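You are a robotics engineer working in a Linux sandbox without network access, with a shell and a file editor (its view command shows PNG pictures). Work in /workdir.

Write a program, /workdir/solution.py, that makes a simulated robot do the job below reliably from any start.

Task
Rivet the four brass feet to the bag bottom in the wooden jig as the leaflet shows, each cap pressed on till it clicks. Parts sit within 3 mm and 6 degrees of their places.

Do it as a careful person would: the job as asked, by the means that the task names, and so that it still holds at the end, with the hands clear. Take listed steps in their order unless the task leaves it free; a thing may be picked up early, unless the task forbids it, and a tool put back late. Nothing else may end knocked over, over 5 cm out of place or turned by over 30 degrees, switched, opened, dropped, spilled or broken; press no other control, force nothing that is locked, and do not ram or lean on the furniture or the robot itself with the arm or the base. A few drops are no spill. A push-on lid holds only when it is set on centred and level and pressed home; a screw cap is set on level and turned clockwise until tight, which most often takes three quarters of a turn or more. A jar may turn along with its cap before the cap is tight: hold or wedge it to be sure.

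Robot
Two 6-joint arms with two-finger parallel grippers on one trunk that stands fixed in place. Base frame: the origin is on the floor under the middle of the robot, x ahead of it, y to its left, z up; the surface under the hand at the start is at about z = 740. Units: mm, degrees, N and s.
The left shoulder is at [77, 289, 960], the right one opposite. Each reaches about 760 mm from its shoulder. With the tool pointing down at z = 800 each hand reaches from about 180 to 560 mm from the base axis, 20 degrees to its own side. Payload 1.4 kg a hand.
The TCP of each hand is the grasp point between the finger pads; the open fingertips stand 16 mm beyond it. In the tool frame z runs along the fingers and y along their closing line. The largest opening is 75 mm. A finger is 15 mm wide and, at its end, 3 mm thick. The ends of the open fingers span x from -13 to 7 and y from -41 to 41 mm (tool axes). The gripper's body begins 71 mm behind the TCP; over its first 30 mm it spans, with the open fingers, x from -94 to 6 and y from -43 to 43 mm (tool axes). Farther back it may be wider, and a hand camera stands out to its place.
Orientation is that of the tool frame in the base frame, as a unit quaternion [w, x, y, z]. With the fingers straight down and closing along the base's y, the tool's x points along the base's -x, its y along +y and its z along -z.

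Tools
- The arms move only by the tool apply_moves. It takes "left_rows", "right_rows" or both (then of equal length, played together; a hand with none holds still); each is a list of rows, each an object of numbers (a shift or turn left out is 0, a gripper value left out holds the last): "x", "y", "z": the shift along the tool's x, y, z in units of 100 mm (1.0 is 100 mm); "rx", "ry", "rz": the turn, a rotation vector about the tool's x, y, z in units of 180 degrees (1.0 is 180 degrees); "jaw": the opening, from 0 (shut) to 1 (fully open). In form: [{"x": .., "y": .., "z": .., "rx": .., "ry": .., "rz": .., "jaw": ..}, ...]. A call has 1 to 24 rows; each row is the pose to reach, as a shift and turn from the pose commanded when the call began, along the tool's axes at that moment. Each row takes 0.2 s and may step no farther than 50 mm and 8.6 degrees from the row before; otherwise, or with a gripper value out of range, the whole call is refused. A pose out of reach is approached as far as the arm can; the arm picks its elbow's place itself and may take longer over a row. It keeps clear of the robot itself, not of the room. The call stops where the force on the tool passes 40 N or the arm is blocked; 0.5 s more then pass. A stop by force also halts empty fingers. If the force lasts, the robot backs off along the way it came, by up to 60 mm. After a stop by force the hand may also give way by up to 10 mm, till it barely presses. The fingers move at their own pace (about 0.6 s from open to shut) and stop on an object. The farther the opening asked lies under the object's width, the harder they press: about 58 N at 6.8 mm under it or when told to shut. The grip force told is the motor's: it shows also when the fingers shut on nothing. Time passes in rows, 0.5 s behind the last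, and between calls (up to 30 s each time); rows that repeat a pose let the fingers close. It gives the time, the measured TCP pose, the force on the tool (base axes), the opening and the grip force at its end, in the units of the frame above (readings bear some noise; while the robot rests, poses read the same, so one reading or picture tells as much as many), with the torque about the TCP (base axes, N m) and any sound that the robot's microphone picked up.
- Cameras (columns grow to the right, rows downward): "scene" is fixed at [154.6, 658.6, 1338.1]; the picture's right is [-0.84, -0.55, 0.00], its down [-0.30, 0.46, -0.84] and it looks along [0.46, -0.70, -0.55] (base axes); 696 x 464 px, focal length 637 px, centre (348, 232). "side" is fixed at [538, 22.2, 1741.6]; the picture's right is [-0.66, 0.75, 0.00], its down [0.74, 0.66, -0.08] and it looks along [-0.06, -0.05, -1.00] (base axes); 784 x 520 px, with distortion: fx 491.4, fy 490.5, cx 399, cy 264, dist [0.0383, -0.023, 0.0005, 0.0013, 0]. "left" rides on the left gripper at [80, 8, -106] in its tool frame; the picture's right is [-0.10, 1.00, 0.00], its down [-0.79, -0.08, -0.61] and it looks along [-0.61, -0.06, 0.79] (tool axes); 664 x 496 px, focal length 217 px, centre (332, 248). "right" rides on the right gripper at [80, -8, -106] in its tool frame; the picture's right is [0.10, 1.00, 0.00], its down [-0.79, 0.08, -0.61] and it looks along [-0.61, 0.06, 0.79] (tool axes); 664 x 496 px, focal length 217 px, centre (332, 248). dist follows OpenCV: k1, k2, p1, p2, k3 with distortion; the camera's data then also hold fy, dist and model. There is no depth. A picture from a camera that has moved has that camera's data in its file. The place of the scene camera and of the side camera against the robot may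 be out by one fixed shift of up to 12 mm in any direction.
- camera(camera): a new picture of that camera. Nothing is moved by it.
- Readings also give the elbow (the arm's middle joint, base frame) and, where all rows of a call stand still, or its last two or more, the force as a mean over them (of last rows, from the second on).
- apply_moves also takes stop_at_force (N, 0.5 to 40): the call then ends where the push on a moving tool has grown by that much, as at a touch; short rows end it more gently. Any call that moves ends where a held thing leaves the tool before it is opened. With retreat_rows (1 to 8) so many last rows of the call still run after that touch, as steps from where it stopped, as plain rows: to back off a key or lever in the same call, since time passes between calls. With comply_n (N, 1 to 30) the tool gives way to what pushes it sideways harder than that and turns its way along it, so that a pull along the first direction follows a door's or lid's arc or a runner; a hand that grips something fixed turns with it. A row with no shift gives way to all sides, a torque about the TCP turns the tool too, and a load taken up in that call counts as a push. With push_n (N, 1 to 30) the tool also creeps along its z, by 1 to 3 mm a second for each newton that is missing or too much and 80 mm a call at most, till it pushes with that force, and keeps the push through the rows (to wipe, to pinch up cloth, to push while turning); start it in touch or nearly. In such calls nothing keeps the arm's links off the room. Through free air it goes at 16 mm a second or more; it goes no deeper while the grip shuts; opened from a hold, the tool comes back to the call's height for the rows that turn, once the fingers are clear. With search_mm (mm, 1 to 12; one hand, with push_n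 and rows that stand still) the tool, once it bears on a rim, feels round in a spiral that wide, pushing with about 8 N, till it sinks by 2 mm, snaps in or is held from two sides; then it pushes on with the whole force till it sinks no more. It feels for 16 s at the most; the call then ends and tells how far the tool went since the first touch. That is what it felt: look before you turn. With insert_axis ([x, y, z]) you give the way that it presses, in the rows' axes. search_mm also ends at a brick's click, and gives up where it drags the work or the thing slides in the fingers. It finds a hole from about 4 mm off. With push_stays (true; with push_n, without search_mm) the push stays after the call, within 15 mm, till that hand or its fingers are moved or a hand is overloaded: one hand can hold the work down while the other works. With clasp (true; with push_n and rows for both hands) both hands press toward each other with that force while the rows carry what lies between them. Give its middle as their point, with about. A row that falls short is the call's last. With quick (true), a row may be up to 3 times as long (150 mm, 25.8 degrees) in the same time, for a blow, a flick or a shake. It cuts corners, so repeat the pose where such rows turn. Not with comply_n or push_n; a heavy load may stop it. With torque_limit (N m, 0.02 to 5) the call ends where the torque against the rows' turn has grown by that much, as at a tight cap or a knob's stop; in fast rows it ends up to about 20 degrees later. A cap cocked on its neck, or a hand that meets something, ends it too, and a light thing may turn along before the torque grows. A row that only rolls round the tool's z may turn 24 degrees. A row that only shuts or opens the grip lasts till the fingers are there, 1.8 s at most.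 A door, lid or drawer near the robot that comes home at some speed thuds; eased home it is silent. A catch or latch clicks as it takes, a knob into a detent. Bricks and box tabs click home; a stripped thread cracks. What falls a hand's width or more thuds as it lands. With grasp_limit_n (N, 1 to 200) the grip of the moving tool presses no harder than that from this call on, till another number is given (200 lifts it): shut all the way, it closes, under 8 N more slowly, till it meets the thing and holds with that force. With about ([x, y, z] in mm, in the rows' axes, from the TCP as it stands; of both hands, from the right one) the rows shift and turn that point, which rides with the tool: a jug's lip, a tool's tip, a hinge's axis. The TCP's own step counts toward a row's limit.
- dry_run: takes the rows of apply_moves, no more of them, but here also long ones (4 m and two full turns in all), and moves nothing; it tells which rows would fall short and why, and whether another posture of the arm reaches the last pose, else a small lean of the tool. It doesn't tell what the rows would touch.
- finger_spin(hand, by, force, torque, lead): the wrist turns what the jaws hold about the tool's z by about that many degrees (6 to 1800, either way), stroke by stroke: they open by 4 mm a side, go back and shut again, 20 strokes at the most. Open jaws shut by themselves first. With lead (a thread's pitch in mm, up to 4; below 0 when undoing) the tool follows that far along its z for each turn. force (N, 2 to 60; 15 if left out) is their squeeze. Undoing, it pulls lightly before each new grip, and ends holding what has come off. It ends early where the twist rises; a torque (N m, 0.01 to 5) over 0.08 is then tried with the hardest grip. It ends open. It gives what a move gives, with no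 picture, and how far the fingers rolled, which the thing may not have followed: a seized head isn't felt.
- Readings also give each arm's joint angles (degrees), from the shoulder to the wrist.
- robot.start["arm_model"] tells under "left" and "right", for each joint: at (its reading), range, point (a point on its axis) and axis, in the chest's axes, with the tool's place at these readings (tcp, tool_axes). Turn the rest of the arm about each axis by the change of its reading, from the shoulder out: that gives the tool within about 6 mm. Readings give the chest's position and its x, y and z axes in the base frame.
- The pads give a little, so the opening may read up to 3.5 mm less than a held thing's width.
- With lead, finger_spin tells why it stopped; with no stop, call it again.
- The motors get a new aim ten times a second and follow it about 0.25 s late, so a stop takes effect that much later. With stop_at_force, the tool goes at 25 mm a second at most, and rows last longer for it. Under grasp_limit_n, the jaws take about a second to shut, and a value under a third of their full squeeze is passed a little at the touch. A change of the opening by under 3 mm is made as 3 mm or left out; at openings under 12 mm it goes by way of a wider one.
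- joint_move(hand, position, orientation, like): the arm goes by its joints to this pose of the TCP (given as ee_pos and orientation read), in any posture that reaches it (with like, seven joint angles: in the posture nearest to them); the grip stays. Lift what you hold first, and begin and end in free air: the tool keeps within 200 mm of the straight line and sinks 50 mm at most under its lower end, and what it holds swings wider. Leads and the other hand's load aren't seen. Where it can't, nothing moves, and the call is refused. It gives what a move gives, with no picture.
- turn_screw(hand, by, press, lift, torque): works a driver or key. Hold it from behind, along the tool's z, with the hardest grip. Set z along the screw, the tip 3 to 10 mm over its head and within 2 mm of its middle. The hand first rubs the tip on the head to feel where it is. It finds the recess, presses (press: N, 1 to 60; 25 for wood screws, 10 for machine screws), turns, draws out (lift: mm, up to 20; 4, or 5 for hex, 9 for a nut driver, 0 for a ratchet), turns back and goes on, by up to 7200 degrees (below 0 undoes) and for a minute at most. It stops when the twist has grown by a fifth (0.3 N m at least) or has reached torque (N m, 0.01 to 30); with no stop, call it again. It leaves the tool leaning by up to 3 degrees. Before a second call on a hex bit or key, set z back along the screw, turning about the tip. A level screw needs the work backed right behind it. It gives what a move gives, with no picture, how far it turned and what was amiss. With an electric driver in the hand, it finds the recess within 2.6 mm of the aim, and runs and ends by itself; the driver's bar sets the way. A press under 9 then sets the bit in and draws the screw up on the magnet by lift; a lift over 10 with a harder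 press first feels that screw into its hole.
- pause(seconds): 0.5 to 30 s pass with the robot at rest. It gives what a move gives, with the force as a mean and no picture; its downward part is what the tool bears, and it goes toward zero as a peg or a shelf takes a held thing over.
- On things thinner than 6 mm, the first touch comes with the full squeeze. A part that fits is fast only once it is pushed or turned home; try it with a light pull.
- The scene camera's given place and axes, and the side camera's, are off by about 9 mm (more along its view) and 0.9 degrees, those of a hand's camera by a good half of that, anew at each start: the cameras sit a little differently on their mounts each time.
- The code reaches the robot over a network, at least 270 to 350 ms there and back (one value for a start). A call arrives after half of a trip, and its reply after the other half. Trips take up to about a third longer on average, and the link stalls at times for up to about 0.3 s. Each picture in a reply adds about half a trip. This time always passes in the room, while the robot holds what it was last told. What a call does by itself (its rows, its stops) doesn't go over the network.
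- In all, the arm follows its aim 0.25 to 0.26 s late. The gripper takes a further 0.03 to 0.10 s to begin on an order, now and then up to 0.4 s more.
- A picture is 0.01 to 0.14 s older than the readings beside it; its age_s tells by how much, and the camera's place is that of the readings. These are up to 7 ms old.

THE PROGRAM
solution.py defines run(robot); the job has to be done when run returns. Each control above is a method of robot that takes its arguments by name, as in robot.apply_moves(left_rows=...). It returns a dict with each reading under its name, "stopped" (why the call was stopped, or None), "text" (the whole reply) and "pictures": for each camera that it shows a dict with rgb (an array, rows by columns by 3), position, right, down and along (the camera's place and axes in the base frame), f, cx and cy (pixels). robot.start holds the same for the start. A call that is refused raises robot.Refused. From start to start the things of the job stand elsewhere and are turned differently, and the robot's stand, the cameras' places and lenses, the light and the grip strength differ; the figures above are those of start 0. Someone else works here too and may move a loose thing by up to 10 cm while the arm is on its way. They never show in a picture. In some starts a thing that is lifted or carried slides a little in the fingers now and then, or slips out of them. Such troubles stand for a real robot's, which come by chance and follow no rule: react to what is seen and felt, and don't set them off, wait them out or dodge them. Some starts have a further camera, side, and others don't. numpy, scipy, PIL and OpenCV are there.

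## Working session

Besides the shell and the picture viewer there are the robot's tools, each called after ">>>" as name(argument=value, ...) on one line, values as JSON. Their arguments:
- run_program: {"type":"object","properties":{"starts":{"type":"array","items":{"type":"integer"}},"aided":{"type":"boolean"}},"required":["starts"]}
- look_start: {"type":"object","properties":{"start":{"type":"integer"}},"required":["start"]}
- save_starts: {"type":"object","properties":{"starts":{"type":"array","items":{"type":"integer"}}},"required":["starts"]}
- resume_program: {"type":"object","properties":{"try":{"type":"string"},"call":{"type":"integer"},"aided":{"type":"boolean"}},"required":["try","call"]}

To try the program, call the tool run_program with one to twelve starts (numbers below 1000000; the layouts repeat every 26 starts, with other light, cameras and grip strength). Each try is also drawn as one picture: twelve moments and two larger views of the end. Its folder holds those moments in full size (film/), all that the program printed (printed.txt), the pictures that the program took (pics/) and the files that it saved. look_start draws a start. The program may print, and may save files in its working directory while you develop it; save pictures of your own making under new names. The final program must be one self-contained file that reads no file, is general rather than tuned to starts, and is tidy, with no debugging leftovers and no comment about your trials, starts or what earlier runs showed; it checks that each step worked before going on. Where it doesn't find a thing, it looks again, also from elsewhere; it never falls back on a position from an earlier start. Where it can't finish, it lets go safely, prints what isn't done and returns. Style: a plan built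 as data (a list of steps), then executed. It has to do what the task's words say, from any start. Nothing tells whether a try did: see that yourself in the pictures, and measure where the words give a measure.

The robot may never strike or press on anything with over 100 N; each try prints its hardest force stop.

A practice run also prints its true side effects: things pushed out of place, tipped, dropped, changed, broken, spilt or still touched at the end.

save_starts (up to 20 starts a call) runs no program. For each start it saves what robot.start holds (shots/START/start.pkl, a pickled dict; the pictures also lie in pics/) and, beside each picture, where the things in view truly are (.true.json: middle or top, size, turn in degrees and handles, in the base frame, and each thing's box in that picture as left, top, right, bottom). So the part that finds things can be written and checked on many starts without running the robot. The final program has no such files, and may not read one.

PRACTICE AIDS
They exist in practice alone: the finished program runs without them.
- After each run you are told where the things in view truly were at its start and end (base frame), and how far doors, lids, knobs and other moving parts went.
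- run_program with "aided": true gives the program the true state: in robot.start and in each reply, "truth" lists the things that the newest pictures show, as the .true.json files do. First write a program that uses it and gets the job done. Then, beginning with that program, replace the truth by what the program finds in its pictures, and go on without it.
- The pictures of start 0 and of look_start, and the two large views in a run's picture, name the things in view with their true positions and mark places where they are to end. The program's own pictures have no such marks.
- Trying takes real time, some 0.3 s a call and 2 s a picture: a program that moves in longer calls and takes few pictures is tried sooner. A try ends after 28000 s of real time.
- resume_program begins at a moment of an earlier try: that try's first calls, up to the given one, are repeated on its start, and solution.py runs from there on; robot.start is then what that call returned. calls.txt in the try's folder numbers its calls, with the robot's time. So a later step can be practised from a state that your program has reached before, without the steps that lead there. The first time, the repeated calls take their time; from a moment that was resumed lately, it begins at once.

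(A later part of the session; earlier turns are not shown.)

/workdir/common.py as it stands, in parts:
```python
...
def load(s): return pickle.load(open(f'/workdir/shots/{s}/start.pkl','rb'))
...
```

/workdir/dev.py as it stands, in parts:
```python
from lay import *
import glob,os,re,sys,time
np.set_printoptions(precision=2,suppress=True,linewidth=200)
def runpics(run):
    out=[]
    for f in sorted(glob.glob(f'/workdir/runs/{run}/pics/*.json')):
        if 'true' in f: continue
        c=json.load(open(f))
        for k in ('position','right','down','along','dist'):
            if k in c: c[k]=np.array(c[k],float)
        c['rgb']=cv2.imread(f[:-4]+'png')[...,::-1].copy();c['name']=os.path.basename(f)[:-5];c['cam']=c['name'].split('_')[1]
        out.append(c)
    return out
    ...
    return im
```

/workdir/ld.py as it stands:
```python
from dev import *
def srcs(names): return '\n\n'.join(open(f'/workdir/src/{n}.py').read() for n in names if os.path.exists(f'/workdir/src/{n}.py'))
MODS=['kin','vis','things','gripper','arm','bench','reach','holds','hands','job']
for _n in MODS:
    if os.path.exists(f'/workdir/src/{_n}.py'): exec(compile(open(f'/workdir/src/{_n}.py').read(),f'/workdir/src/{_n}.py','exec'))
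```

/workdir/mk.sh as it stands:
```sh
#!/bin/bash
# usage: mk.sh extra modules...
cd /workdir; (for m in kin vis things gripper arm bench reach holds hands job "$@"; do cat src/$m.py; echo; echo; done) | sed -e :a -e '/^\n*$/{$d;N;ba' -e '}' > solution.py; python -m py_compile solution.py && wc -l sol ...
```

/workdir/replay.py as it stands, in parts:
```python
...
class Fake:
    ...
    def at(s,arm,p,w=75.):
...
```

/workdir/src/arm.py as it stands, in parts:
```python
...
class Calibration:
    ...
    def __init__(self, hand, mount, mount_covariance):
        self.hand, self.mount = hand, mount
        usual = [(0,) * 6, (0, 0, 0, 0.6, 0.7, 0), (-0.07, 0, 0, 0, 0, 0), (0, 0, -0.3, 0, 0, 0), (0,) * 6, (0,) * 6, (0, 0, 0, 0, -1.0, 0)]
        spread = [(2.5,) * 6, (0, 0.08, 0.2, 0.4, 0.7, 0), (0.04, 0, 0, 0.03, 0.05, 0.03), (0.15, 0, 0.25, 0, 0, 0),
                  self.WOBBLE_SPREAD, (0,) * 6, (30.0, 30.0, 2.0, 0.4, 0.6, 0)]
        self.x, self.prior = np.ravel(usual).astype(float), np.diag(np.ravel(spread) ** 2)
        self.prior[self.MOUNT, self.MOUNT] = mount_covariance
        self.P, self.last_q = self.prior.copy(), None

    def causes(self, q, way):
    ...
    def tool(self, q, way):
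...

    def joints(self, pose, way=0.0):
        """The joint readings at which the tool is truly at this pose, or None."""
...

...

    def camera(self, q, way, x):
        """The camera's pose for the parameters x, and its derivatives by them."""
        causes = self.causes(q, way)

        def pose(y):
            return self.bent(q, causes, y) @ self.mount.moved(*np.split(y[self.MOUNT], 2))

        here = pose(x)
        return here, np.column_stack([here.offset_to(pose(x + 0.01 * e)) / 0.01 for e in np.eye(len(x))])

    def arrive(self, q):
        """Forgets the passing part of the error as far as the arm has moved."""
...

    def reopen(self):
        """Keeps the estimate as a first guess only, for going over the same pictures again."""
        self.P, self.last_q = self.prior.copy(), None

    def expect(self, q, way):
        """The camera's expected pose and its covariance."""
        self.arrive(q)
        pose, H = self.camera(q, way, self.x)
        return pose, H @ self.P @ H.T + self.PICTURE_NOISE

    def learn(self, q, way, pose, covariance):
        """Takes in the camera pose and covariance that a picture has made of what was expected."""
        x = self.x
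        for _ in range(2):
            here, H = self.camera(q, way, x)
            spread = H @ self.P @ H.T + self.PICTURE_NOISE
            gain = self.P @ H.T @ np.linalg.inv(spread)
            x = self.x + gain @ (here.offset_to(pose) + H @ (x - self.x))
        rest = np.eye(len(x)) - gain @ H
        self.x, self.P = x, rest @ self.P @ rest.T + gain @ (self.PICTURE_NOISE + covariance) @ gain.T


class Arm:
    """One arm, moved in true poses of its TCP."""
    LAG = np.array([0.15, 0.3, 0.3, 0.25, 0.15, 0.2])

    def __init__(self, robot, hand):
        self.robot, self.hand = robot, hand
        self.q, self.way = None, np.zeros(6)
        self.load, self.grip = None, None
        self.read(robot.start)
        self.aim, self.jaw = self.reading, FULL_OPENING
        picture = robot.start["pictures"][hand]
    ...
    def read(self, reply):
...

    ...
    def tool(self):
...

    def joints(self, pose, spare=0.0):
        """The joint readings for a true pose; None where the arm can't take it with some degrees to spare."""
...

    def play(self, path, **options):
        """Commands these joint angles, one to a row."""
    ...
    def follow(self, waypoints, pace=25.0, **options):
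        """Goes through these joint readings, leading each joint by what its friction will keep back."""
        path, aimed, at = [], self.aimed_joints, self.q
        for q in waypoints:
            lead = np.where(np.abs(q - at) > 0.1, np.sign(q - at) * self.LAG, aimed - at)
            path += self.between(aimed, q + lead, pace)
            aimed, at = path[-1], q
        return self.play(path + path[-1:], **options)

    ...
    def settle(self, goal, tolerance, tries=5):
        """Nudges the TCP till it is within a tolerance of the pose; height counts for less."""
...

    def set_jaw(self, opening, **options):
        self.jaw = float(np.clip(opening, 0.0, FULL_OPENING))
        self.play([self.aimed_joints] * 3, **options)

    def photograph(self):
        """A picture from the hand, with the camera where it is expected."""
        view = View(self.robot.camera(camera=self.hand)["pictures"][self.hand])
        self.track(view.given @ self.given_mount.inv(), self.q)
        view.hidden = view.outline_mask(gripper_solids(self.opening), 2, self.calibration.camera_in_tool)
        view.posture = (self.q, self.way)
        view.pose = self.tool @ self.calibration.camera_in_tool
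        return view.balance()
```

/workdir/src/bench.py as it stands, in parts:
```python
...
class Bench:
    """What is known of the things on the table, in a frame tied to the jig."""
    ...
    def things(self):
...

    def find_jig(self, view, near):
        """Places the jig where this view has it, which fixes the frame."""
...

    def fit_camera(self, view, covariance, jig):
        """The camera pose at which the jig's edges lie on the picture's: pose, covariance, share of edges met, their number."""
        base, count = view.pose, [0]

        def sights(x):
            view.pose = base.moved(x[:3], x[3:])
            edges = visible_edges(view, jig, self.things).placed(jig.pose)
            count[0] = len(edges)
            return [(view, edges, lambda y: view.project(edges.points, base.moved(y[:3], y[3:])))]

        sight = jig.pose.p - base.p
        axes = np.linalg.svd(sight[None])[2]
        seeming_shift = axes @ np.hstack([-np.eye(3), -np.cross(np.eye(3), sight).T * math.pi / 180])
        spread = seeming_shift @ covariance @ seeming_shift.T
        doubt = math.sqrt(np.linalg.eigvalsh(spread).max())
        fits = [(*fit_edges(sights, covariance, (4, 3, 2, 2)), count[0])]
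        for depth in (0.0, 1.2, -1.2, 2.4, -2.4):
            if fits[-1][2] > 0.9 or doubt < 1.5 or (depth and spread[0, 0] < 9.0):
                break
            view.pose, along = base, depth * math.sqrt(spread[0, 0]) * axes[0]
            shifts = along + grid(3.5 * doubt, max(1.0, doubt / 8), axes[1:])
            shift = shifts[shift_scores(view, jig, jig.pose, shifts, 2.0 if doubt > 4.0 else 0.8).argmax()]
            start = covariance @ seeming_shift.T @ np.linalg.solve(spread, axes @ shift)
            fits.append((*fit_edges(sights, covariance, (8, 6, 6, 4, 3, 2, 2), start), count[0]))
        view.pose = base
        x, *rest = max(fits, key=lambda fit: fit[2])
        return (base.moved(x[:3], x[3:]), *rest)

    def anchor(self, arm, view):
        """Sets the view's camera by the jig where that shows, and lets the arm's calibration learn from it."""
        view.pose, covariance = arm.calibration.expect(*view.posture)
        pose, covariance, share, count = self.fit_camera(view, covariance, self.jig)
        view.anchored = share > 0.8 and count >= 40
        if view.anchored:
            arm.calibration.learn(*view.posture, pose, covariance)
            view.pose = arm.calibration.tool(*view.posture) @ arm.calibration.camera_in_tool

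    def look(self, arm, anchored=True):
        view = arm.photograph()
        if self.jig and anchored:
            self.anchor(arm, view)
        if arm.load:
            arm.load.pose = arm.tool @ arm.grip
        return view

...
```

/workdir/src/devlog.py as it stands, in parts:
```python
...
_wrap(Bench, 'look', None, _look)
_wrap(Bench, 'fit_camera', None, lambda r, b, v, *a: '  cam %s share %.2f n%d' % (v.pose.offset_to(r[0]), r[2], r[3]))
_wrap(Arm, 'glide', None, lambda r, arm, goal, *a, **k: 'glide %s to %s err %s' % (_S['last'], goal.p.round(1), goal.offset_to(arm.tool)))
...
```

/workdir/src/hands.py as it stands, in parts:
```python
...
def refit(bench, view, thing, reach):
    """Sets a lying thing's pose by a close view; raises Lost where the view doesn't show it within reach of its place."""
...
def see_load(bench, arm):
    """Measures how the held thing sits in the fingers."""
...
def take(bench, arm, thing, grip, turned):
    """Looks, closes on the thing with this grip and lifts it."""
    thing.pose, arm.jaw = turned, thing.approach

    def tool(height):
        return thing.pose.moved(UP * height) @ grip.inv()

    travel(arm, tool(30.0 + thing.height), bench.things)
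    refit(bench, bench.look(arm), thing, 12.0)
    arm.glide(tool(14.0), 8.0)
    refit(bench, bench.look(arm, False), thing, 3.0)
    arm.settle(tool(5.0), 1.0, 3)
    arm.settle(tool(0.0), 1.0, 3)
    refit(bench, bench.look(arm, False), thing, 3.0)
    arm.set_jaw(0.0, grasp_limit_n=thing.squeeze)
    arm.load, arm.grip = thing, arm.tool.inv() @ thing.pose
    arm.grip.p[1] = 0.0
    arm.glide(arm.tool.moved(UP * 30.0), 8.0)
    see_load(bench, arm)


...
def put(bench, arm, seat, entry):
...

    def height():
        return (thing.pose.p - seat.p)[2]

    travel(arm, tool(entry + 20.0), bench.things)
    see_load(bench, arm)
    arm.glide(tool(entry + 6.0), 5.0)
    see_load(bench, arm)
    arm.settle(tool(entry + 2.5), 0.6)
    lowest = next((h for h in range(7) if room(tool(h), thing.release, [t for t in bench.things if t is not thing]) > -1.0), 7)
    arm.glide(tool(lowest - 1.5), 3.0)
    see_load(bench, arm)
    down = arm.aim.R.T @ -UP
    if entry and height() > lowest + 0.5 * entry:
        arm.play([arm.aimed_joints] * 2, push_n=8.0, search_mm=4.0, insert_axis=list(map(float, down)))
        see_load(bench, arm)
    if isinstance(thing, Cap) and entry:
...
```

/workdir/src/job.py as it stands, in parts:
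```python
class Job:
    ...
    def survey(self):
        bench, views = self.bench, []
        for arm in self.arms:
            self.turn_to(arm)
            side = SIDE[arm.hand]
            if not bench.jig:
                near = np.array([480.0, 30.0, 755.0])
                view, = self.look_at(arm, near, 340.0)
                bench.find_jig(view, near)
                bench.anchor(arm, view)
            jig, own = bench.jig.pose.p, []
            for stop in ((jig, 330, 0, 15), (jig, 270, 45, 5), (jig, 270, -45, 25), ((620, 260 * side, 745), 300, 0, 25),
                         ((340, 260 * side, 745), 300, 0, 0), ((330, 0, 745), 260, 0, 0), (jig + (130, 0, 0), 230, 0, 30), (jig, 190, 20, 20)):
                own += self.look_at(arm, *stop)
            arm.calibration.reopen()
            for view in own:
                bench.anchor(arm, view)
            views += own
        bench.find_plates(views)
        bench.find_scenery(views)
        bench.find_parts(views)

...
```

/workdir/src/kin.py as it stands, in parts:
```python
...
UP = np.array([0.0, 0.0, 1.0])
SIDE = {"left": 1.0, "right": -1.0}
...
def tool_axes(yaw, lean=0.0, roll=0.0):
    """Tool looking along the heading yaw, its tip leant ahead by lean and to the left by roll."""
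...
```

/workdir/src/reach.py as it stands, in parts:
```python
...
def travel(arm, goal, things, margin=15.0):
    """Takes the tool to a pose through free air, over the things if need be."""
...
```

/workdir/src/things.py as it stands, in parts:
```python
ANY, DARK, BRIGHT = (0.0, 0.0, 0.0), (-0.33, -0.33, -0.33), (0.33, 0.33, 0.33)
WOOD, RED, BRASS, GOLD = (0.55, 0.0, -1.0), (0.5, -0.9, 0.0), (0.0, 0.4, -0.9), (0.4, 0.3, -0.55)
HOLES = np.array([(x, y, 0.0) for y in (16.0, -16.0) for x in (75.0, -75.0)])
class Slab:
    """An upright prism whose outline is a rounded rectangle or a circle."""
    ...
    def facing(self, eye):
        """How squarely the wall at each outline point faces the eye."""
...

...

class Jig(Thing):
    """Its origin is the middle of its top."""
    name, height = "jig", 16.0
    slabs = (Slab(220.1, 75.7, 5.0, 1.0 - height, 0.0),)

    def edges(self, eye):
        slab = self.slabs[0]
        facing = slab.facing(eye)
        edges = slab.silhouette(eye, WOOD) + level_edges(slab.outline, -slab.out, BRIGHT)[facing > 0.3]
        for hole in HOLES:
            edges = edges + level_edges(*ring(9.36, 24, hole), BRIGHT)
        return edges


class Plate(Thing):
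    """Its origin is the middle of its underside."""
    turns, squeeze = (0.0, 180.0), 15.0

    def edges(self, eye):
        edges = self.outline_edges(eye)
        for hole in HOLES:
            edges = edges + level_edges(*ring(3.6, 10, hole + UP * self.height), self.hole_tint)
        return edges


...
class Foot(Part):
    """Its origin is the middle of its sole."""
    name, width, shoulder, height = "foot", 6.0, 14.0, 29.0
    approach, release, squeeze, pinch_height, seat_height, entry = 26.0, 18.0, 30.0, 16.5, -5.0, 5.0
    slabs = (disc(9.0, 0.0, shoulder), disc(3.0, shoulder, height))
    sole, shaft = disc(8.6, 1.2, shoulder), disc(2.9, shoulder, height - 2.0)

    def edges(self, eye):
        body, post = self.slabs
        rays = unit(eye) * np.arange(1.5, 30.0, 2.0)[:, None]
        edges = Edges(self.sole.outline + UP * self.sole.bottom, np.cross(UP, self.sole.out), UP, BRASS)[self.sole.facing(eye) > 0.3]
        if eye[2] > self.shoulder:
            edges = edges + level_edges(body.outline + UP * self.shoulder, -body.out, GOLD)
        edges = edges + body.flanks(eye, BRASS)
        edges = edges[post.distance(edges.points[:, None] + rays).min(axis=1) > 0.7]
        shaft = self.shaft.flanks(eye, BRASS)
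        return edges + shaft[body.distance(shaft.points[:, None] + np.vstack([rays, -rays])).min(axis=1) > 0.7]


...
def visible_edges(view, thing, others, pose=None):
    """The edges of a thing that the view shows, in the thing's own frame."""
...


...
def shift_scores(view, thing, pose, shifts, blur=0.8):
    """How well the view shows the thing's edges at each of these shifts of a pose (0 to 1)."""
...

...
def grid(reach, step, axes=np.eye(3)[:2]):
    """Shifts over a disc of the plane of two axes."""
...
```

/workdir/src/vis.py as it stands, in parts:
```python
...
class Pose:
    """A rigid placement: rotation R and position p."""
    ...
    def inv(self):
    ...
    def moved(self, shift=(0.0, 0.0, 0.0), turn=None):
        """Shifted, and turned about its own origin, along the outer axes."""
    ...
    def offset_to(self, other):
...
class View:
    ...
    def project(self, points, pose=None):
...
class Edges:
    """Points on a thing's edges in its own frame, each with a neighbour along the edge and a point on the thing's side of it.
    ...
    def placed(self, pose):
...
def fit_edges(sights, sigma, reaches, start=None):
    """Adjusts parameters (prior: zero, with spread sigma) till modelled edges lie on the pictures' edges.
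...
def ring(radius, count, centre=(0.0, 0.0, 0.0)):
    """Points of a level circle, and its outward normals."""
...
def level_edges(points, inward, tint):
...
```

```bash
cd /workdir; python - <<'E'
def sub(f,a,b):
    s=open(f).read(); assert a in s,(f,a); open(f,'w').write(s.replace(a,b,1))
def between(f,a,b,new):
    s=open(f).read(); i=s.index(a); j=s.index(b,i); open(f,'w').write(s[:i]+new+s[j:])
between('src/things.py','class Jig','class Plate','''class Jig(Thing):
    """Its origin is the middle of its top."""
    name, height, pocket_radius, pocket_depth = "jig", 16.0, 9.55, 5.35
    slabs = (Slab(219.2, 74.55, 5.0, -15.4, -0.25),)

    def edges(self, eye):
        slab = self.slabs[0]
        sight = eye - slab.outline
        slant = np.degrees(np.arctan2(np.sum(sight * slab.out, axis=1), sight[:, 2]))
        edges = level_edges(slab.outline + 0.75 * slab.out + 0.5 * UP, -slab.out, WOOD)[(slant < -3.0) & (slant > -58.0)]
        edges = edges + Edges(slab.outline + UP * slab.bottom, np.cross(UP, slab.out), UP, WOOD)[slant > 12.0]
        edges = edges + level_edges(slab.outline + UP * slab.top, -slab.out, BRIGHT)[slab.facing(eye) > 0.3]
        for hole in HOLES:
            rim, out = ring(self.pocket_radius, 24, hole)
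            floor = level_edges(rim - UP * self.pocket_depth, -out, BRIGHT)
            edges = edges + level_edges(rim, out, BRIGHT) + floor[np.sum((eye - rim) * out, axis=1) < -0.5 * eye[2]]
        return edges


''')
f='src/arm.py'
sub(f,'''        self.x, self.prior = np.ravel(usual).astype(float), np.diag(np.ravel(spread) ** 2)
        self.prior[self.MOUNT, self.MOUNT] = mount_covariance
        self.P, self.last_q = self.prior.copy(), None
''','''        self.usual, self.prior = np.ravel(usual).astype(float), np.diag(np.ravel(spread) ** 2)
        self.prior[self.MOUNT, self.MOUNT] = mount_covariance
        self.forget()

    def forget(self):
        self.x, self.P, self.last_q = self.usual.copy(), self.prior.copy(), None
''')
between(f,'    def reopen(self)','    def expect','')
between(f,'    def learn(self','class Arm','''    def learn(self, q, way, pose, covariance):
        """Takes in a measured camera pose."""
        self.arrive(q)
        x = self.x
        for _ in range(3):
            here, H = self.camera(q, way, x)
            gain = self.P @ H.T @ np.linalg.inv(H @ self.P @ H.T + self.PICTURE_NOISE + covariance)
            x = self.x + gain @ (here.offset_to(pose) + H @ (x - self.x))
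        rest = np.eye(len(x)) - gain @ H
        self.x, self.P = x, rest @ self.P @ rest.T + gain @ (self.PICTURE_NOISE + covariance) @ gain.T


''')
sub(f,'''    def camera(self, q, way, x):
        """The camera's pose''','''    def eye(self, q, way):
        return self.tool(q, way) @ self.camera_in_tool

    def camera(self, q, way, x):
        """The camera's pose''')
sub(f,"view.pose = self.tool @ self.calibration.camera_in_tool","view.pose = self.calibration.eye(*view.posture)")
f='src/bench.py'
between(f,'    def fit_camera','    def look(','''    def fit_camera(self, view, covariance, jig):
        """The shift and turn of the camera that lay the jig's edges on the picture's; their covariance, the share met and their number."""
        base, count = view.pose, [0]

        def sights(x):
            view.pose = base.moved(x[:3], x[3:])
            edges = visible_edges(view, jig, self.things).placed(jig.pose)
            count[0] = len(edges)
            return [(view, edges, lambda y: view.project(edges.points, base.moved(y[:3], y[3:])))]

        sight = jig.pose.p - base.p
        axes = np.linalg.svd(sight[None])[2]
        seeming_shift = axes @ np.hstack([-np.eye(3), -np.cross(np.eye(3), sight).T * math.pi / 180])
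        spread = seeming_shift @ covariance @ seeming_shift.T
        doubt = math.sqrt(np.linalg.eigvalsh(spread).max())
        fits = [(*fit_edges(sights, covariance, (4, 3, 2, 2) if doubt < 3.0 else (5, 4, 4, 3, 3, 2, 2, 2)), count[0])]
        for depth in (0.0, 1.2, -1.2, 2.4, -2.4):
            if max(fit[2] for fit in fits) > 0.93 or doubt < 3.0 or (depth and spread[0, 0] < 25.0):
                break
            view.pose, along = base, depth * math.sqrt(spread[0, 0]) * axes[0]
            shifts = along + grid(3.5 * doubt, max(1.0, doubt / 8), axes[1:])
            shift = shifts[shift_scores(view, jig, jig.pose, shifts, 2.0 if doubt > 4.0 else 0.8).argmax()]
            start = covariance @ seeming_shift.T @ np.linalg.solve(spread, axes @ shift)
            fits.append((*fit_edges(sights, covariance, (8, 6, 6, 4, 4, 3, 3, 2, 2, 2), start), count[0]))
        view.pose = base
        return max(fits, key=lambda fit: fit[2])

    def sight_jig(self, view, doubt):
        """The camera's pose and its covariance from the jig in the picture alone, or None; doubt bounds the search."""
        x, covariance, share, count = self.fit_camera(view, doubt, self.jig)
        if share < 0.8 or count < 40:
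            return None
        alone = np.linalg.inv(np.linalg.inv(covariance) - 0.97 * np.linalg.inv(doubt))
        return view.pose.moved(*np.split(alone @ np.linalg.solve(covariance, x), 2)), alone

    def anchor(self, arm, view):
        """Lets the arm's calibration learn from the jig where the view shows it, and sets the view's camera accordingly."""
        view.pose, doubt = arm.calibration.expect(*view.posture)
        sighting = self.sight_jig(view, 3.0 * doubt)
        view.anchored = sighting is not None
        if view.anchored:
            arm.calibration.learn(*view.posture, *sighting)
            view.pose = arm.calibration.eye(*view.posture)

    def calibrate(self, arm, views):
        """Goes over an arm's views together, so that no early misfit stays."""
        for _ in range(2):
            for view in views:
                view.pose = arm.calibration.eye(*view.posture)
            sightings = [self.sight_jig(view, np.diag([5.0, 5.0, 5.0, 1.0, 1.0, 1.0]) ** 2) for view in views]
            arm.calibration.forget()
            for view, sighting in zip(views, sightings):
                if sighting:
                    arm.calibration.learn(*view.posture, *sighting)
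        for view in views:
            view.pose = arm.calibration.eye(*view.posture)

''')
sub('src/job.py','''            arm.calibration.reopen()
            for view in own:
                bench.anchor(arm, view)
''','''            bench.calibrate(arm, own)
''')
sub('src/devlog.py',"(v.pose.offset_to(r[0]), r[2], r[3])","(r[0], r[2], r[3])")
E
cat > t26.py <<'E'
from replay import *
def one(run):
    F=Fake(run);arms={h:Arm(F,h) for h in SIDE};b=Bench();V={h:[] for h in SIDE};out=[]
    for h in SIDE:
        P=[p for p in F.P if p['cam']==h];n=9 if h=='left' else 8;a=arms[h];inn=[];sh=[]
        for k,p in enumerate(P):
            F.at(a,p)
            if k==n: b.calibrate(a,V[h])
            if k>=n:
                v=a.photograph();before=a.tool;b.anchor(a,v)
                if v.anchored: inn.append(before.offset_to(a.tool))
                continue
            v=b.look(a)
            if not b.jig: b.find_jig(v,np.array([480,30,755.]));b.anchor(a,v)
            V[h].append(v)
        if len(P)<=n: b.calibrate(a,V[h])
        for v in V[h]: sh.append(b.fit_camera(v,np.diag([.4,.4,.4,.06,.06,.06])**2,b.jig)[2])
        out.append('%s %s shares %s inn rms %s n%d'%(run,h[0],np.array(sh),np.sqrt(np.mean(np.square(inn),0))[:3] if inn else '',len(inn)))
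    return '\n'.join(out)
from multiprocessing import Pool
for r in Pool(2).imap(one,sys.argv[1:]): print(r)
E
time OMP_NUM_THREADS=1 python t26.py 008_start4 008_start13 007_start{1,2,4,9,12,13,14,17}
```

```text
008_start4 l shares [0.92 0.86 0.98 0.94 0.98 0.96 0.93 0.96 0.91] inn rms  n0
008_start4 r shares [1.   0.98 0.93 1.   0.97 0.99 0.96 0.96] inn rms  n0
008_start13 l shares [0.96 0.96 0.96 0.93 1.   0.98 0.98 0.95 0.95] inn rms  n0
008_start13 r shares [0.98 0.99 0.85 1.   0.98 0.99 0.94 0.97] inn rms [0.18 0.2  0.09] n3
007_start1 l shares [0.99 0.99 0.98 0.96 1.   0.97 0.96 0.98 0.96] inn rms [0.32 0.35 0.4 ] n8
007_start1 r shares [0.97 0.96 0.86 0.   0.94 0.96 0.98 0.97] inn rms [0.39 0.29 0.31] n9
007_start2 l shares [0.99 0.99 0.97 0.99 0.99 0.98 0.94 0.98 0.96] inn rms [0.36 0.49 0.24] n10
007_start2 r shares [0.99 0.97 0.89 0.99 0.95 0.97 0.97 0.97] inn rms [0.41 0.46 0.31] n8
007_start4 l shares [0.94 0.93 0.98 0.97 1.   0.96 0.9  0.96 0.94] inn rms [0.31 0.57 0.2 ] n10
007_start4 r shares [0.99 0.98 0.87 0.83 0.99 0.97 0.98 0.97] inn rms [0.54 0.58 0.42] n8
007_start9 l shares [1.   1.   0.99 1.   1.   0.99 0.98 0.95 0.99] inn rms [0.23 0.48 0.18] n11
007_start9 r shares [0.98 0.98 0.91 0.   0.98 0.98 0.94 0.99] inn rms [0.43 0.61 0.2 ] n7
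007_start12 l shares [0.98 1.   0.92 0.98 0.99 0.92 0.97 0.99 0.96] inn rms [0.52 0.66 0.28] n7
007_start12 r shares [0.99 0.99 1.   0.99 0.99 0.97 1.   0.99] inn rms [0.2  0.41 0.19] n10
007_start13 l shares [0.98 0.97 0.95 0.98 1.   0.97 0.96 0.96 0.96] inn rms [0.49 0.57 0.18] n10
007_start13 r shares [1.   0.98 0.87 1.   0.98 0.97 0.94 0.98] inn rms [0.18 0.35 0.22] n9
007_start14 l shares [0.98 1.   0.99 0.96 1.   0.97 0.96 0.98 0.97] inn rms [0.28 0.56 0.26] n9
007_start14 r shares [0.87 0.94 0.9  0.99 0.94 0.95 0.88 0.96] inn rms [0.67 0.49 0.28] n10
007_start17 l shares [0.97 0.97 0.95 0.96 1.   0.99 0.94 0.91 0.93] inn rms [0.45 0.56 0.22] n9
007_start17 r shares [0.99 0.98 0.86 0.96 0.98 0.96 0.98 0.98] inn rms [0.33 0.49 0.22] n10
real	0m30.571s
user	0m57.836s
sys	0m2.325s
```

```bash
cd /workdir; cat > src/probe3.py <<'E'
import pickle
def run(robot):
    a=Arm(robot,'left');rng=np.random.default_rng(0);D=[]
    P=Pose((480,130,830),tool_axes(-20,15));travel(a,P,[]);q0=a.joints(P)
    def go(path,tag):
        before=(a.aimed_joints,a.q);a.play(path);q1=a.q;a.play([a.aimed_joints]);D.append((tag,*before,a.aimed_joints,q1,a.q))
    for rep in range(10):
        for dwell in (1,6):
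            s=np.sign(rng.normal(size=6));go(a.between(a.aimed_joints,q0-1.5*s,20),'away')
            go(a.between(a.aimed_joints,q0,4)+[q0]*dwell,'dwell%d'%dwell)
        for k in range(4): go([a.aimed_joints+0.1*s],'step')
    pickle.dump(D,open('d.pkl','wb'))
E
sed -i 's/holds hands job "/holds hands ${JOB-job} "/' mk.sh; JOB= ./mk.sh probe3
```

```text
1335 solution.py
```

>>> run_program(starts=[13,4], aided=true)

```text
start 13: the program ran to its end; ended at 213 s after 161 calls; force stops 0; side effects: none; picture: runs/010_start13/film.png
truly, at the start (base frame, mm): red bottom panel middle [553.0, -132.0, 755.0], turned -92.0 degrees; bottom stiffener middle [639.0, -135.0, 756.0], turned -92.0 degrees; brass bag foot middle [380.0, -52.0, 754.0], turned 69.0 degrees; brass bag foot middle [491.0, 99.0, 754.0], turned -55.0 degrees; brass bag foot middle [500.0, 179.0, 754.0], turned 21.0 degrees; brass bag foot middle [431.0, 72.0, 754.0], turned -128.0 degrees; rivet cap middle [268.0, -41.0, 746.0], turned -16.0 degrees; rivet cap middle [365.0, -190.0, 746.0], turned 51.0 degrees; rivet cap middle [622.0, -260.0, 746.0], turned 162.0 degrees; rivet cap middle [313.0, -121.0, 746.0], turned -116.0 degrees; cord lock spring middle [460.0, 343.0, 755.0], turned -90.0 degrees; black cord lock plunger middle [460.0, 287.0, 763.0], turned -90.0 degrees; cord lock spring middle [520.0, 343.0, 755.0], turned -90.0 degrees; teal cord lock plunger middle [520.0, 287.0, 763.0], turned -90.0 degrees; spring block middle [520.0, 315.0, 746.0], turned -90.0 degrees; panel rest middle [597.0, -133.0, 747.0], turned -92.0 degrees
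truly, at the end (base frame, mm): red bottom panel middle [553.0, -132.0, 755.0], turned -92.0 degrees; bottom stiffener middle [639.0, -135.0, 756.0], turned -92.0 degrees; brass bag foot middle [380.0, -52.0, 754.0], turned 69.0 degrees; brass bag foot middle [491.0, 99.0, 754.0], turned -55.0 degrees; brass bag foot middle [500.0, 179.0, 754.0], turned 21.0 degrees; brass bag foot middle [431.0, 72.0, 754.0], turned -128.0 degrees; rivet cap middle [268.0, -41.0, 746.0], turned -16.0 degrees; rivet cap middle [365.0, -190.0, 746.0], turned 51.0 degrees; rivet cap middle [622.0, -260.0, 746.0], turned 162.0 degrees; rivet cap middle [313.0, -121.0, 746.0], turned -116.0 degrees; black cord lock plunger middle [460.0, 287.0, 763.0], turned -90.0 degrees; teal cord lock plunger middle [520.0, 287.0, 763.0], turned -90.0 degrees; red cord lock plunger middle [580.0, 287.0, 763.0], turned -90.0 degrees; spring block middle [520.0, 315.0, 746.0], turned -90.0 degrees; cord lock spring middle [460.0, 343.0, 755.0], turned -90.0 degrees; cord lock spring middle [520.0, 343.0, 755.0], turned -90.0 degrees

start 4: the program ran to its end; ended at 213 s after 161 calls; force stops 0; side effects: none; picture: runs/010_start4/film.png
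truly, at the start (base frame, mm): red bottom panel middle [554.0, 69.0, 755.0], turned -89.0 degrees; bottom stiffener middle [641.0, 71.0, 756.0], turned -89.0 degrees; brass bag foot middle [473.0, 235.0, 754.0], turned 170.0 degrees; brass bag foot middle [516.0, 353.0, 754.0], turned 114.0 degrees; brass bag foot middle [459.0, 282.0, 754.0], turned 96.0 degrees; brass bag foot middle [578.0, 252.0, 754.0], turned 105.0 degrees; rivet cap middle [605.0, -72.0, 746.0], turned -73.0 degrees; rivet cap middle [377.0, 43.0, 746.0], turned -159.0 degrees; rivet cap middle [378.0, -46.0, 746.0], turned -171.0 degrees; rivet cap middle [574.0, -119.0, 746.0], turned 102.0 degrees; black cord lock plunger middle [460.0, 437.0, 763.0], turned -90.0 degrees; cord lock spring middle [460.0, 493.0, 755.0], turned -90.0 degrees; teal cord lock plunger middle [520.0, 437.0, 763.0], turned -90.0 degrees; cord lock spring middle [520.0, 493.0, 755.0], turned -90.0 degrees; spring block middle [520.0, 465.0, 746.0], turned -90.0 degrees; red cord lock plunger middle [580.0, 437.0, 763.0], turned -90.0 degrees
truly, at the end (base frame, mm): red bottom panel middle [554.0, 69.0, 755.0], turned -89.0 degrees; bottom stiffener middle [641.0, 71.0, 756.0], turned -89.0 degrees; brass bag foot middle [473.0, 235.0, 754.0], turned 170.0 degrees; brass bag foot middle [516.0, 353.0, 754.0], turned 114.0 degrees; brass bag foot middle [459.0, 282.0, 754.0], turned 96.0 degrees; brass bag foot middle [578.0, 252.0, 754.0], turned 105.0 degrees; rivet cap middle [605.0, -72.0, 746.0], turned -73.0 degrees; rivet cap middle [377.0, 43.0, 746.0], turned -159.0 degrees; rivet cap middle [378.0, -46.0, 746.0], turned -171.0 degrees; rivet cap middle [574.0, -119.0, 746.0], turned 102.0 degrees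; panel rest middle [599.0, 70.0, 747.0], turned -89.0 degrees; black cord lock plunger middle [460.0, 437.0, 763.0], turned -90.0 degrees; teal cord lock plunger middle [520.0, 437.0, 763.0], turned -90.0 degrees; red cord lock plunger middle [580.0, 437.0, 763.0], turned -90.0 degrees; leaflet middle [818.0, 49.0, 873.0], turned -89.0 degrees; spring block middle [520.0, 465.0, 746.0], turned -90.0 degrees
```

```bash
cd /workdir; cat > t27.py <<'E'
from ld import *
for st in (13,4):
    D=pickle.load(open(f'runs/010_start{st}/d.pkl','rb'))
    for tag in ('away','dwell1','dwell6'):
        R=[d for d in D if d[0]==tag];s=np.array([np.sign(d[3]-d[1]) for d in R]);e=np.array([d[3]-d[5] for d in R]);big=np.array([np.abs(d[3]-d[1])>1 for d in R])
        o=[]
        for j in range(6):
            A=np.c_[s[:,j],np.ones(len(s))][big[:,j]];c=np.linalg.lstsq(A,e[big[:,j],j],rcond=None)[0];o.append('%.2f%+.2f(%.2f)'%(*c,np.std(e[big[:,j],j]-A@c)))
        print(st,tag,*o,'late',np.std([d[5]-d[4] for d in R],0))
    k=0
    for i,d in enumerate(D[:32]):
        if d[0]=='step': print('   step moved',(d[5]-d[2])*np.sign(d[3]-d[1]),'lag',(d[3]-d[5])*np.sign(d[3]-d[1]))
        elif d[0]=='dwell6': print('   lag0',(d[3]-d[5])*np.sign(d[3]-d[1]))
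E
python t27.py
```

```text
13 away 0.11+0.08(0.07) 0.40-0.12(0.16) 0.13-0.05(0.36) 0.09+0.00(0.30) 0.14-0.02(0.10) 0.19+0.04(0.13) late [0.09 0.11 0.17 0.17 0.09 0.1 ]
13 dwell1 0.11+0.02(0.04) 0.34-0.16(0.09) 0.12-0.09(0.18) 0.09+0.06(0.22) 0.16-0.01(0.06) 0.11+0.12(0.13) late [0.03 0.05 0.09 0.1  0.05 0.05]
13 dwell6 0.18+0.02(0.09) 0.36-0.15(0.12) 0.09-0.17(0.25) 0.17+0.09(0.29) 0.24+0.04(0.14) 0.19+0.04(0.18) late [0.01 0.01 0.02 0.01 0.   0.01]
   lag0 [ 0.2   0.05 -0.14  0.46  0.07  0.08]
   step moved [ 0.11  0.21  0.26  0.1   0.08 -0.02] lag [ 0.19 -0.06 -0.29  0.47  0.09  0.2 ]
   step moved [ 0.04 -0.02 -0.31  0.7   0.24  0.18] lag [ 0.25  0.06  0.12 -0.13 -0.05  0.12]
   step moved [ 0.16  0.05  0.01  0.04 -0.03  0.05] lag [ 0.19  0.12  0.21 -0.06  0.08  0.17]
   step moved [ 0.2   0.09  0.3  -0.07  0.04  0.21] lag [0.08 0.13 0.02 0.1  0.15 0.06]
   lag0 [0.22 0.27 0.41 0.43 0.18 0.15]
   step moved [0.08 0.02 0.07 0.14 0.11 0.1 ] lag [0.24 0.34 0.44 0.4  0.17 0.15]
   step moved [ 0.11  0.15  0.24  0.21  0.01 -0.  ] lag [0.23 0.3  0.3  0.29 0.26 0.25]
   step moved [0.25 0.28 0.32 0.38 0.03 0.14] lag [0.08 0.12 0.09 0.01 0.33 0.21]
   step moved [-0.02 -0.01 -0.07 -0.03  0.46  0.17] lag [ 0.2   0.23  0.25  0.15 -0.03  0.15]
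   lag0 [0.   0.35 0.51 0.35 0.45 0.3 ]
   step moved [ 0.18 -0.01  0.27  0.26 -0.01  0.06] lag [-0.08  0.47  0.34  0.18  0.57  0.33]
   step moved [0.03 0.15 0.52 0.43 0.53 0.13] lag [-0.02  0.41 -0.07 -0.14  0.13  0.3 ]
   step moved [ 0.05 -0.07  0.19  0.24  0.1   0.16] lag [ 0.03  0.58 -0.16 -0.29  0.13  0.24]
   step moved [ 0.04  0.1  -0.15 -0.17  0.03  0.07] lag [ 0.09  0.59  0.09 -0.02  0.2   0.27]
   lag0 [ 0.19  0.4  -0.56 -0.54  0.32  0.52]
   step moved [ 0.02  0.37 -0.32 -0.46  0.2   0.49] lag [ 0.27  0.13 -0.14  0.02  0.22  0.13]
   step moved [ 0.08 -0.03  0.11  0.2   0.04  0.05] lag [ 0.29  0.26 -0.15 -0.09  0.28  0.18]
   step moved [ 0.12  0.11 -0.11 -0.01  0.03  0.11] lag [0.27 0.26 0.07 0.02 0.35 0.17]
   step moved [ 0.11  0.16  0.32  0.09  0.16 -0.01] lag [ 0.27  0.19 -0.16  0.04  0.29  0.28]
4 away 0.09+0.00(0.10) 0.39-0.07(0.25) 0.06-0.04(0.35) 0.09+0.02(0.22) 0.20-0.06(0.11) 0.16+0.04(0.15) late [0.06 0.07 0.09 0.12 0.05 0.06]
4 dwell1 0.11-0.01(0.06) 0.22-0.13(0.11) 0.13+0.00(0.23) 0.18+0.03(0.24) 0.19-0.02(0.10) 0.06+0.06(0.13) late [0.01 0.03 0.06 0.06 0.01 0.03]
4 dwell6 0.15-0.02(0.07) 0.25-0.03(0.19) 0.02-0.13(0.30) 0.07+0.13(0.25) 0.17-0.04(0.13) 0.17-0.03(0.12) late [0.   0.01 0.01 0.01 0.   0.  ]
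   lag0 [ 0.07  0.17 -0.1   0.01  0.33  0.02]
   step moved [ 0.12  0.24  0.46 -0.39  0.24  0.15] lag [ 0.05  0.03 -0.46  0.5   0.19 -0.04]
   step moved [ 0.09  0.11  0.29 -0.06 -0.05  0.08] lag [ 0.06  0.02 -0.65  0.66  0.33 -0.02]
   step moved [ 0.16  0.09 -0.47  0.82  0.16 -0.05] lag [ 0.    0.02 -0.08 -0.06  0.27  0.13]
   step moved [-0.06  0.05  0.25 -0.34  0.38  0.1 ] lag [ 0.16  0.07 -0.23  0.38 -0.01  0.13]
   lag0 [0.28 0.38 0.28 0.32 0.08 0.2 ]
   step moved [ 0.16  0.03 -0.1  -0.15  0.07  0.17] lag [0.22 0.45 0.48 0.57 0.11 0.12]
   step moved [ 0.22  0.54  0.67  0.6  -0.07  0.21] lag [ 0.1   0.01 -0.09  0.08  0.28  0.01]
   step moved [ 0.09 -0.01 -0.04  0.16  0.25  0.14] lag [ 0.11  0.13  0.05  0.01  0.13 -0.03]
   step moved [ 0.05  0.02  0.01 -0.01 -0.01  0.05] lag [0.16 0.2  0.14 0.12 0.24 0.02]
   lag0 [ 0.08  0.27  0.14 -0.04  0.19  0.25]
   step moved [ 0.12  0.02  0.06 -0.03  0.04  0.24] lag [0.07 0.35 0.18 0.09 0.25 0.11]
   step moved [ 0.12  0.    0.19  0.19 -0.01 -0.  ] lag [0.05 0.45 0.1  0.   0.36 0.21]
   step moved [0.19 0.11 0.19 0.18 0.02 0.15] lag [-0.04  0.44  0.   -0.08  0.44  0.16]
   step moved [0.01 0.12 0.28 0.13 0.44 0.27] lag [ 0.05  0.42 -0.18 -0.11  0.1  -0.01]
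   lag0 [ 0.05  0.29  0.   -0.01 -0.1   0.08]
   step moved [ 0.05  0.13  0.22  0.48 -0.07  0.06] lag [ 0.1   0.26 -0.12 -0.4   0.08  0.11]
   step moved [ 0.11  0.05  0.33  0.13  0.08 -0.02] lag [ 0.09  0.31 -0.35 -0.43  0.1   0.23]
   step moved [0.04 0.06 0.06 0.12 0.01 0.04] lag [ 0.15  0.35 -0.31 -0.45  0.19  0.29]
   step moved [ 0.17  0.06 -0.01 -0.12  0.24  0.14] lag [ 0.08  0.39 -0.19 -0.23  0.05  0.25]
```

```bash
cd /workdir; cat > ed.py <<'E'
def sub(f,a,b):
    f='/workdir/src/'+f+'.py';s=open(f).read(); assert a in s,(f,a); open(f,'w').write(s.replace(a,b,1))
def between(f,a,b,new):
    f='/workdir/src/'+f+'.py';s=open(f).read(); i=s.index(a); j=s.index(b,i) if b else len(s); open(f,'w').write(s[:i]+new+s[j:])
E
python - <<'E'
from ed import *
sub('arm','LAG = np.array([0.15, 0.3, 0.3, 0.25, 0.15, 0.2])','LAG = np.array([0.12, 0.33, 0.15, 0.12, 0.18, 0.15])')
sub('arm','''            lead = np.where(np.abs(q - at) > 0.1, np.sign(q - at) * self.LAG, aimed - at)
            path += self.between(aimed, q + lead, pace)''','''            path += self.between(aimed, q + np.clip((q - at) / 0.15, -1.0, 1.0) * self.LAG, pace)''')
sub('arm','self.play([self.aimed_joints] * 3, **options)','self.play([self.q] * 3, **options)')
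sub('things','26.0, 18.0, 30.0, 16.5, -5.0, 5.0','26.0, 18.0, 30.0, 18.0, -Jig.pocket_depth, Jig.pocket_depth')
sub('hands','''    arm.settle(tool(5.0), 1.0, 3)
    arm.settle(tool(0.0), 1.0, 3)
    refit(bench, bench.look(arm, False), thing, 3.0)
    arm.set_jaw(0.0, grasp_limit_n=thing.squeeze)
    arm.load, arm.grip = thing, arm.tool.inv() @ thing.pose
    arm.grip.p[1] = 0.0
''','''    arm.settle(tool(0.0), 1.3, 4)
    arm.set_jaw(0.0, grasp_limit_n=thing.squeeze)
    arm.load, arm.grip = thing, arm.tool.inv() @ thing.pose
    arm.grip.p[1] = 0.0
    see_load(bench, arm)
''')
sub('hands','arm.settle(tool(entry + 2.5), 0.6)','arm.settle(tool(entry + 2.5), 0.9, 4)')
E
./mk.sh devlog
```

```text
1508 solution.py
```

>>> run_program(starts=[4,13], aided=true)

```text
start 4: the program ran to its end; ended at 282 s after 152 calls; force stops 0; side effects: none; picture: runs/011_start4/film.png
truly, at the start (base frame, mm): red bottom panel middle [554.0, 69.0, 755.0], turned -89.0 degrees; bottom stiffener middle [641.0, 71.0, 756.0], turned -89.0 degrees; brass bag foot middle [473.0, 235.0, 754.0], turned 170.0 degrees; brass bag foot middle [516.0, 353.0, 754.0], turned 114.0 degrees; brass bag foot middle [459.0, 282.0, 754.0], turned 96.0 degrees; brass bag foot middle [578.0, 252.0, 754.0], turned 105.0 degrees; rivet cap middle [605.0, -72.0, 746.0], turned -73.0 degrees; rivet cap middle [377.0, 43.0, 746.0], turned -159.0 degrees; rivet cap middle [378.0, -46.0, 746.0], turned -171.0 degrees; rivet cap middle [574.0, -119.0, 746.0], turned 102.0 degrees; black cord lock plunger middle [460.0, 437.0, 763.0], turned -90.0 degrees; cord lock spring middle [460.0, 493.0, 755.0], turned -90.0 degrees; teal cord lock plunger middle [520.0, 437.0, 763.0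], turned -90.0 degrees; cord lock spring middle [520.0, 493.0, 755.0], turned -90.0 degrees; spring block middle [520.0, 465.0, 746.0], turned -90.0 degrees; red cord lock plunger middle [580.0, 437.0, 763.0], turned -90.0 degrees
truly, at the end (base frame, mm): red bottom panel middle [459.0, 80.0, 765.0], turned 90.0 degrees; bottom stiffener middle [636.0, 70.0, 756.0], turned -89.0 degrees; brass bag foot middle [476.0, 156.0, 764.0], turned 169.0 degrees; brass bag foot middle [444.0, 5.0, 764.0], turned 69.0 degrees; brass bag foot middle [476.0, 5.0, 764.0], turned 66.0 degrees; brass bag foot middle [444.0, 155.0, 764.0], turned 88.0 degrees; rivet cap middle [605.0, -72.0, 746.0], turned -73.0 degrees; rivet cap middle [377.0, 43.0, 746.0], turned -159.0 degrees; rivet cap middle [378.0, -46.0, 746.0], turned -171.0 degrees; rivet cap middle [574.0, -119.0, 746.0], turned 102.0 degrees; black cord lock plunger middle [460.0, 437.0, 763.0], turned -90.0 degrees; cord lock spring middle [460.0, 493.0, 755.0], turned -90.0 degrees; teal cord lock plunger middle [520.0, 437.0, 763.0], turned -90.0 degrees; cord lock spring middle [520.0, 493.0, 755.0], turned -90.0 degrees; spring block middle [520.0, 465.0, 746.0], turned -90.0 degrees; red cord lock plunger middle [580.0, 437.0, 763.0], turned -90.0 degrees
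 % (arm.hand, thing.name, thing.pose.p.round(), _tl(turned @ grip.inv()), grip.p.round(1), arm.joints(turned @ grip.inv()).round()))
                                                                                                    ^^^^^^^^
AttributeError: 'NoneType' object has no attribute 'hand'

calls 152 cpu 25

start 13: the program ran to its end; ended at 318 s after 174 calls; force stops 0; side effects: feet stiffener is still touched; picture: runs/011_start13/film.png
truly, at the start (base frame, mm): red bottom panel middle [553.0, -132.0, 755.0], turned -92.0 degrees; bottom stiffener middle [639.0, -135.0, 756.0], turned -92.0 degrees; brass bag foot middle [380.0, -52.0, 754.0], turned 69.0 degrees; brass bag foot middle [491.0, 99.0, 754.0], turned -55.0 degrees; brass bag foot middle [500.0, 179.0, 754.0], turned 21.0 degrees; brass bag foot middle [431.0, 72.0, 754.0], turned -128.0 degrees; rivet cap middle [268.0, -41.0, 746.0], turned -16.0 degrees; rivet cap middle [365.0, -190.0, 746.0], turned 51.0 degrees; rivet cap middle [622.0, -260.0, 746.0], turned 162.0 degrees; rivet cap middle [313.0, -121.0, 746.0], turned -116.0 degrees; cord lock spring middle [460.0, 343.0, 755.0], turned -90.0 degrees; black cord lock plunger middle [460.0, 287.0, 763.0], turned -90.0 degrees; cord lock spring middle [520.0, 343.0, 755.0], turned -90.0 degrees; teal cord lock plunger middle [520.0, 287.0, 763.0], turned -90.0 degrees; spring block middle [520.0, 315.0, 746.0], turned -90.0 degrees; panel rest middle [597.0, -133.0, 747.0], turned -92.0 degrees
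truly, at the end (base frame, mm): red bottom panel middle [460.0, -71.0, 765.0], turned 90.0 degrees; bottom stiffener middle [634.0, -134.0, 783.0], turned -93.0 degrees; brass bag foot middle [476.0, -146.0, 764.0], turned 39.0 degrees; brass bag foot middle [444.0, -145.0, 764.0], turned -70.0 degrees; brass bag foot middle [445.0, 5.0, 764.0], turned 9.0 degrees; brass bag foot middle [476.0, 5.0, 764.0], turned -127.0 degrees; rivet cap middle [268.0, -41.0, 746.0], turned -16.0 degrees; rivet cap middle [365.0, -190.0, 746.0], turned 51.0 degrees; rivet cap middle [622.0, -260.0, 746.0], turned 162.0 degrees; rivet cap middle [313.0, -121.0, 746.0], turned -116.0 degrees; panel rest middle [598.0, -133.0, 747.0], turned -92.0 degrees; leaflet middle [799.0, -117.0, 873.0], turned -89.0 degrees; cord lock spring middle [460.0, 343.0, 755.0], turned -90.0 degrees; black cord lock plunger middle [460.0, 287.0, 763.0], turned -90.0 degrees; cord lock spring middle [520.0, 343.0, 755.0], turned -90.0 degrees; spring block middle [520.0, 315.0, 746.0], turned -90.0 degrees
^^^^^^^^^^^^
  File "solution.py", line 1476, in g
    try: r = f(*a, **k)
             ~^^^^^^^^^
  File "solution.py", line 1295, in put
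    raise Trouble(f"the {thing.name} can't be brought to its place as it is held")
<run_path>.Trouble: the stiffener can't be brought to its place as it is held

calls 174 cpu 25
```

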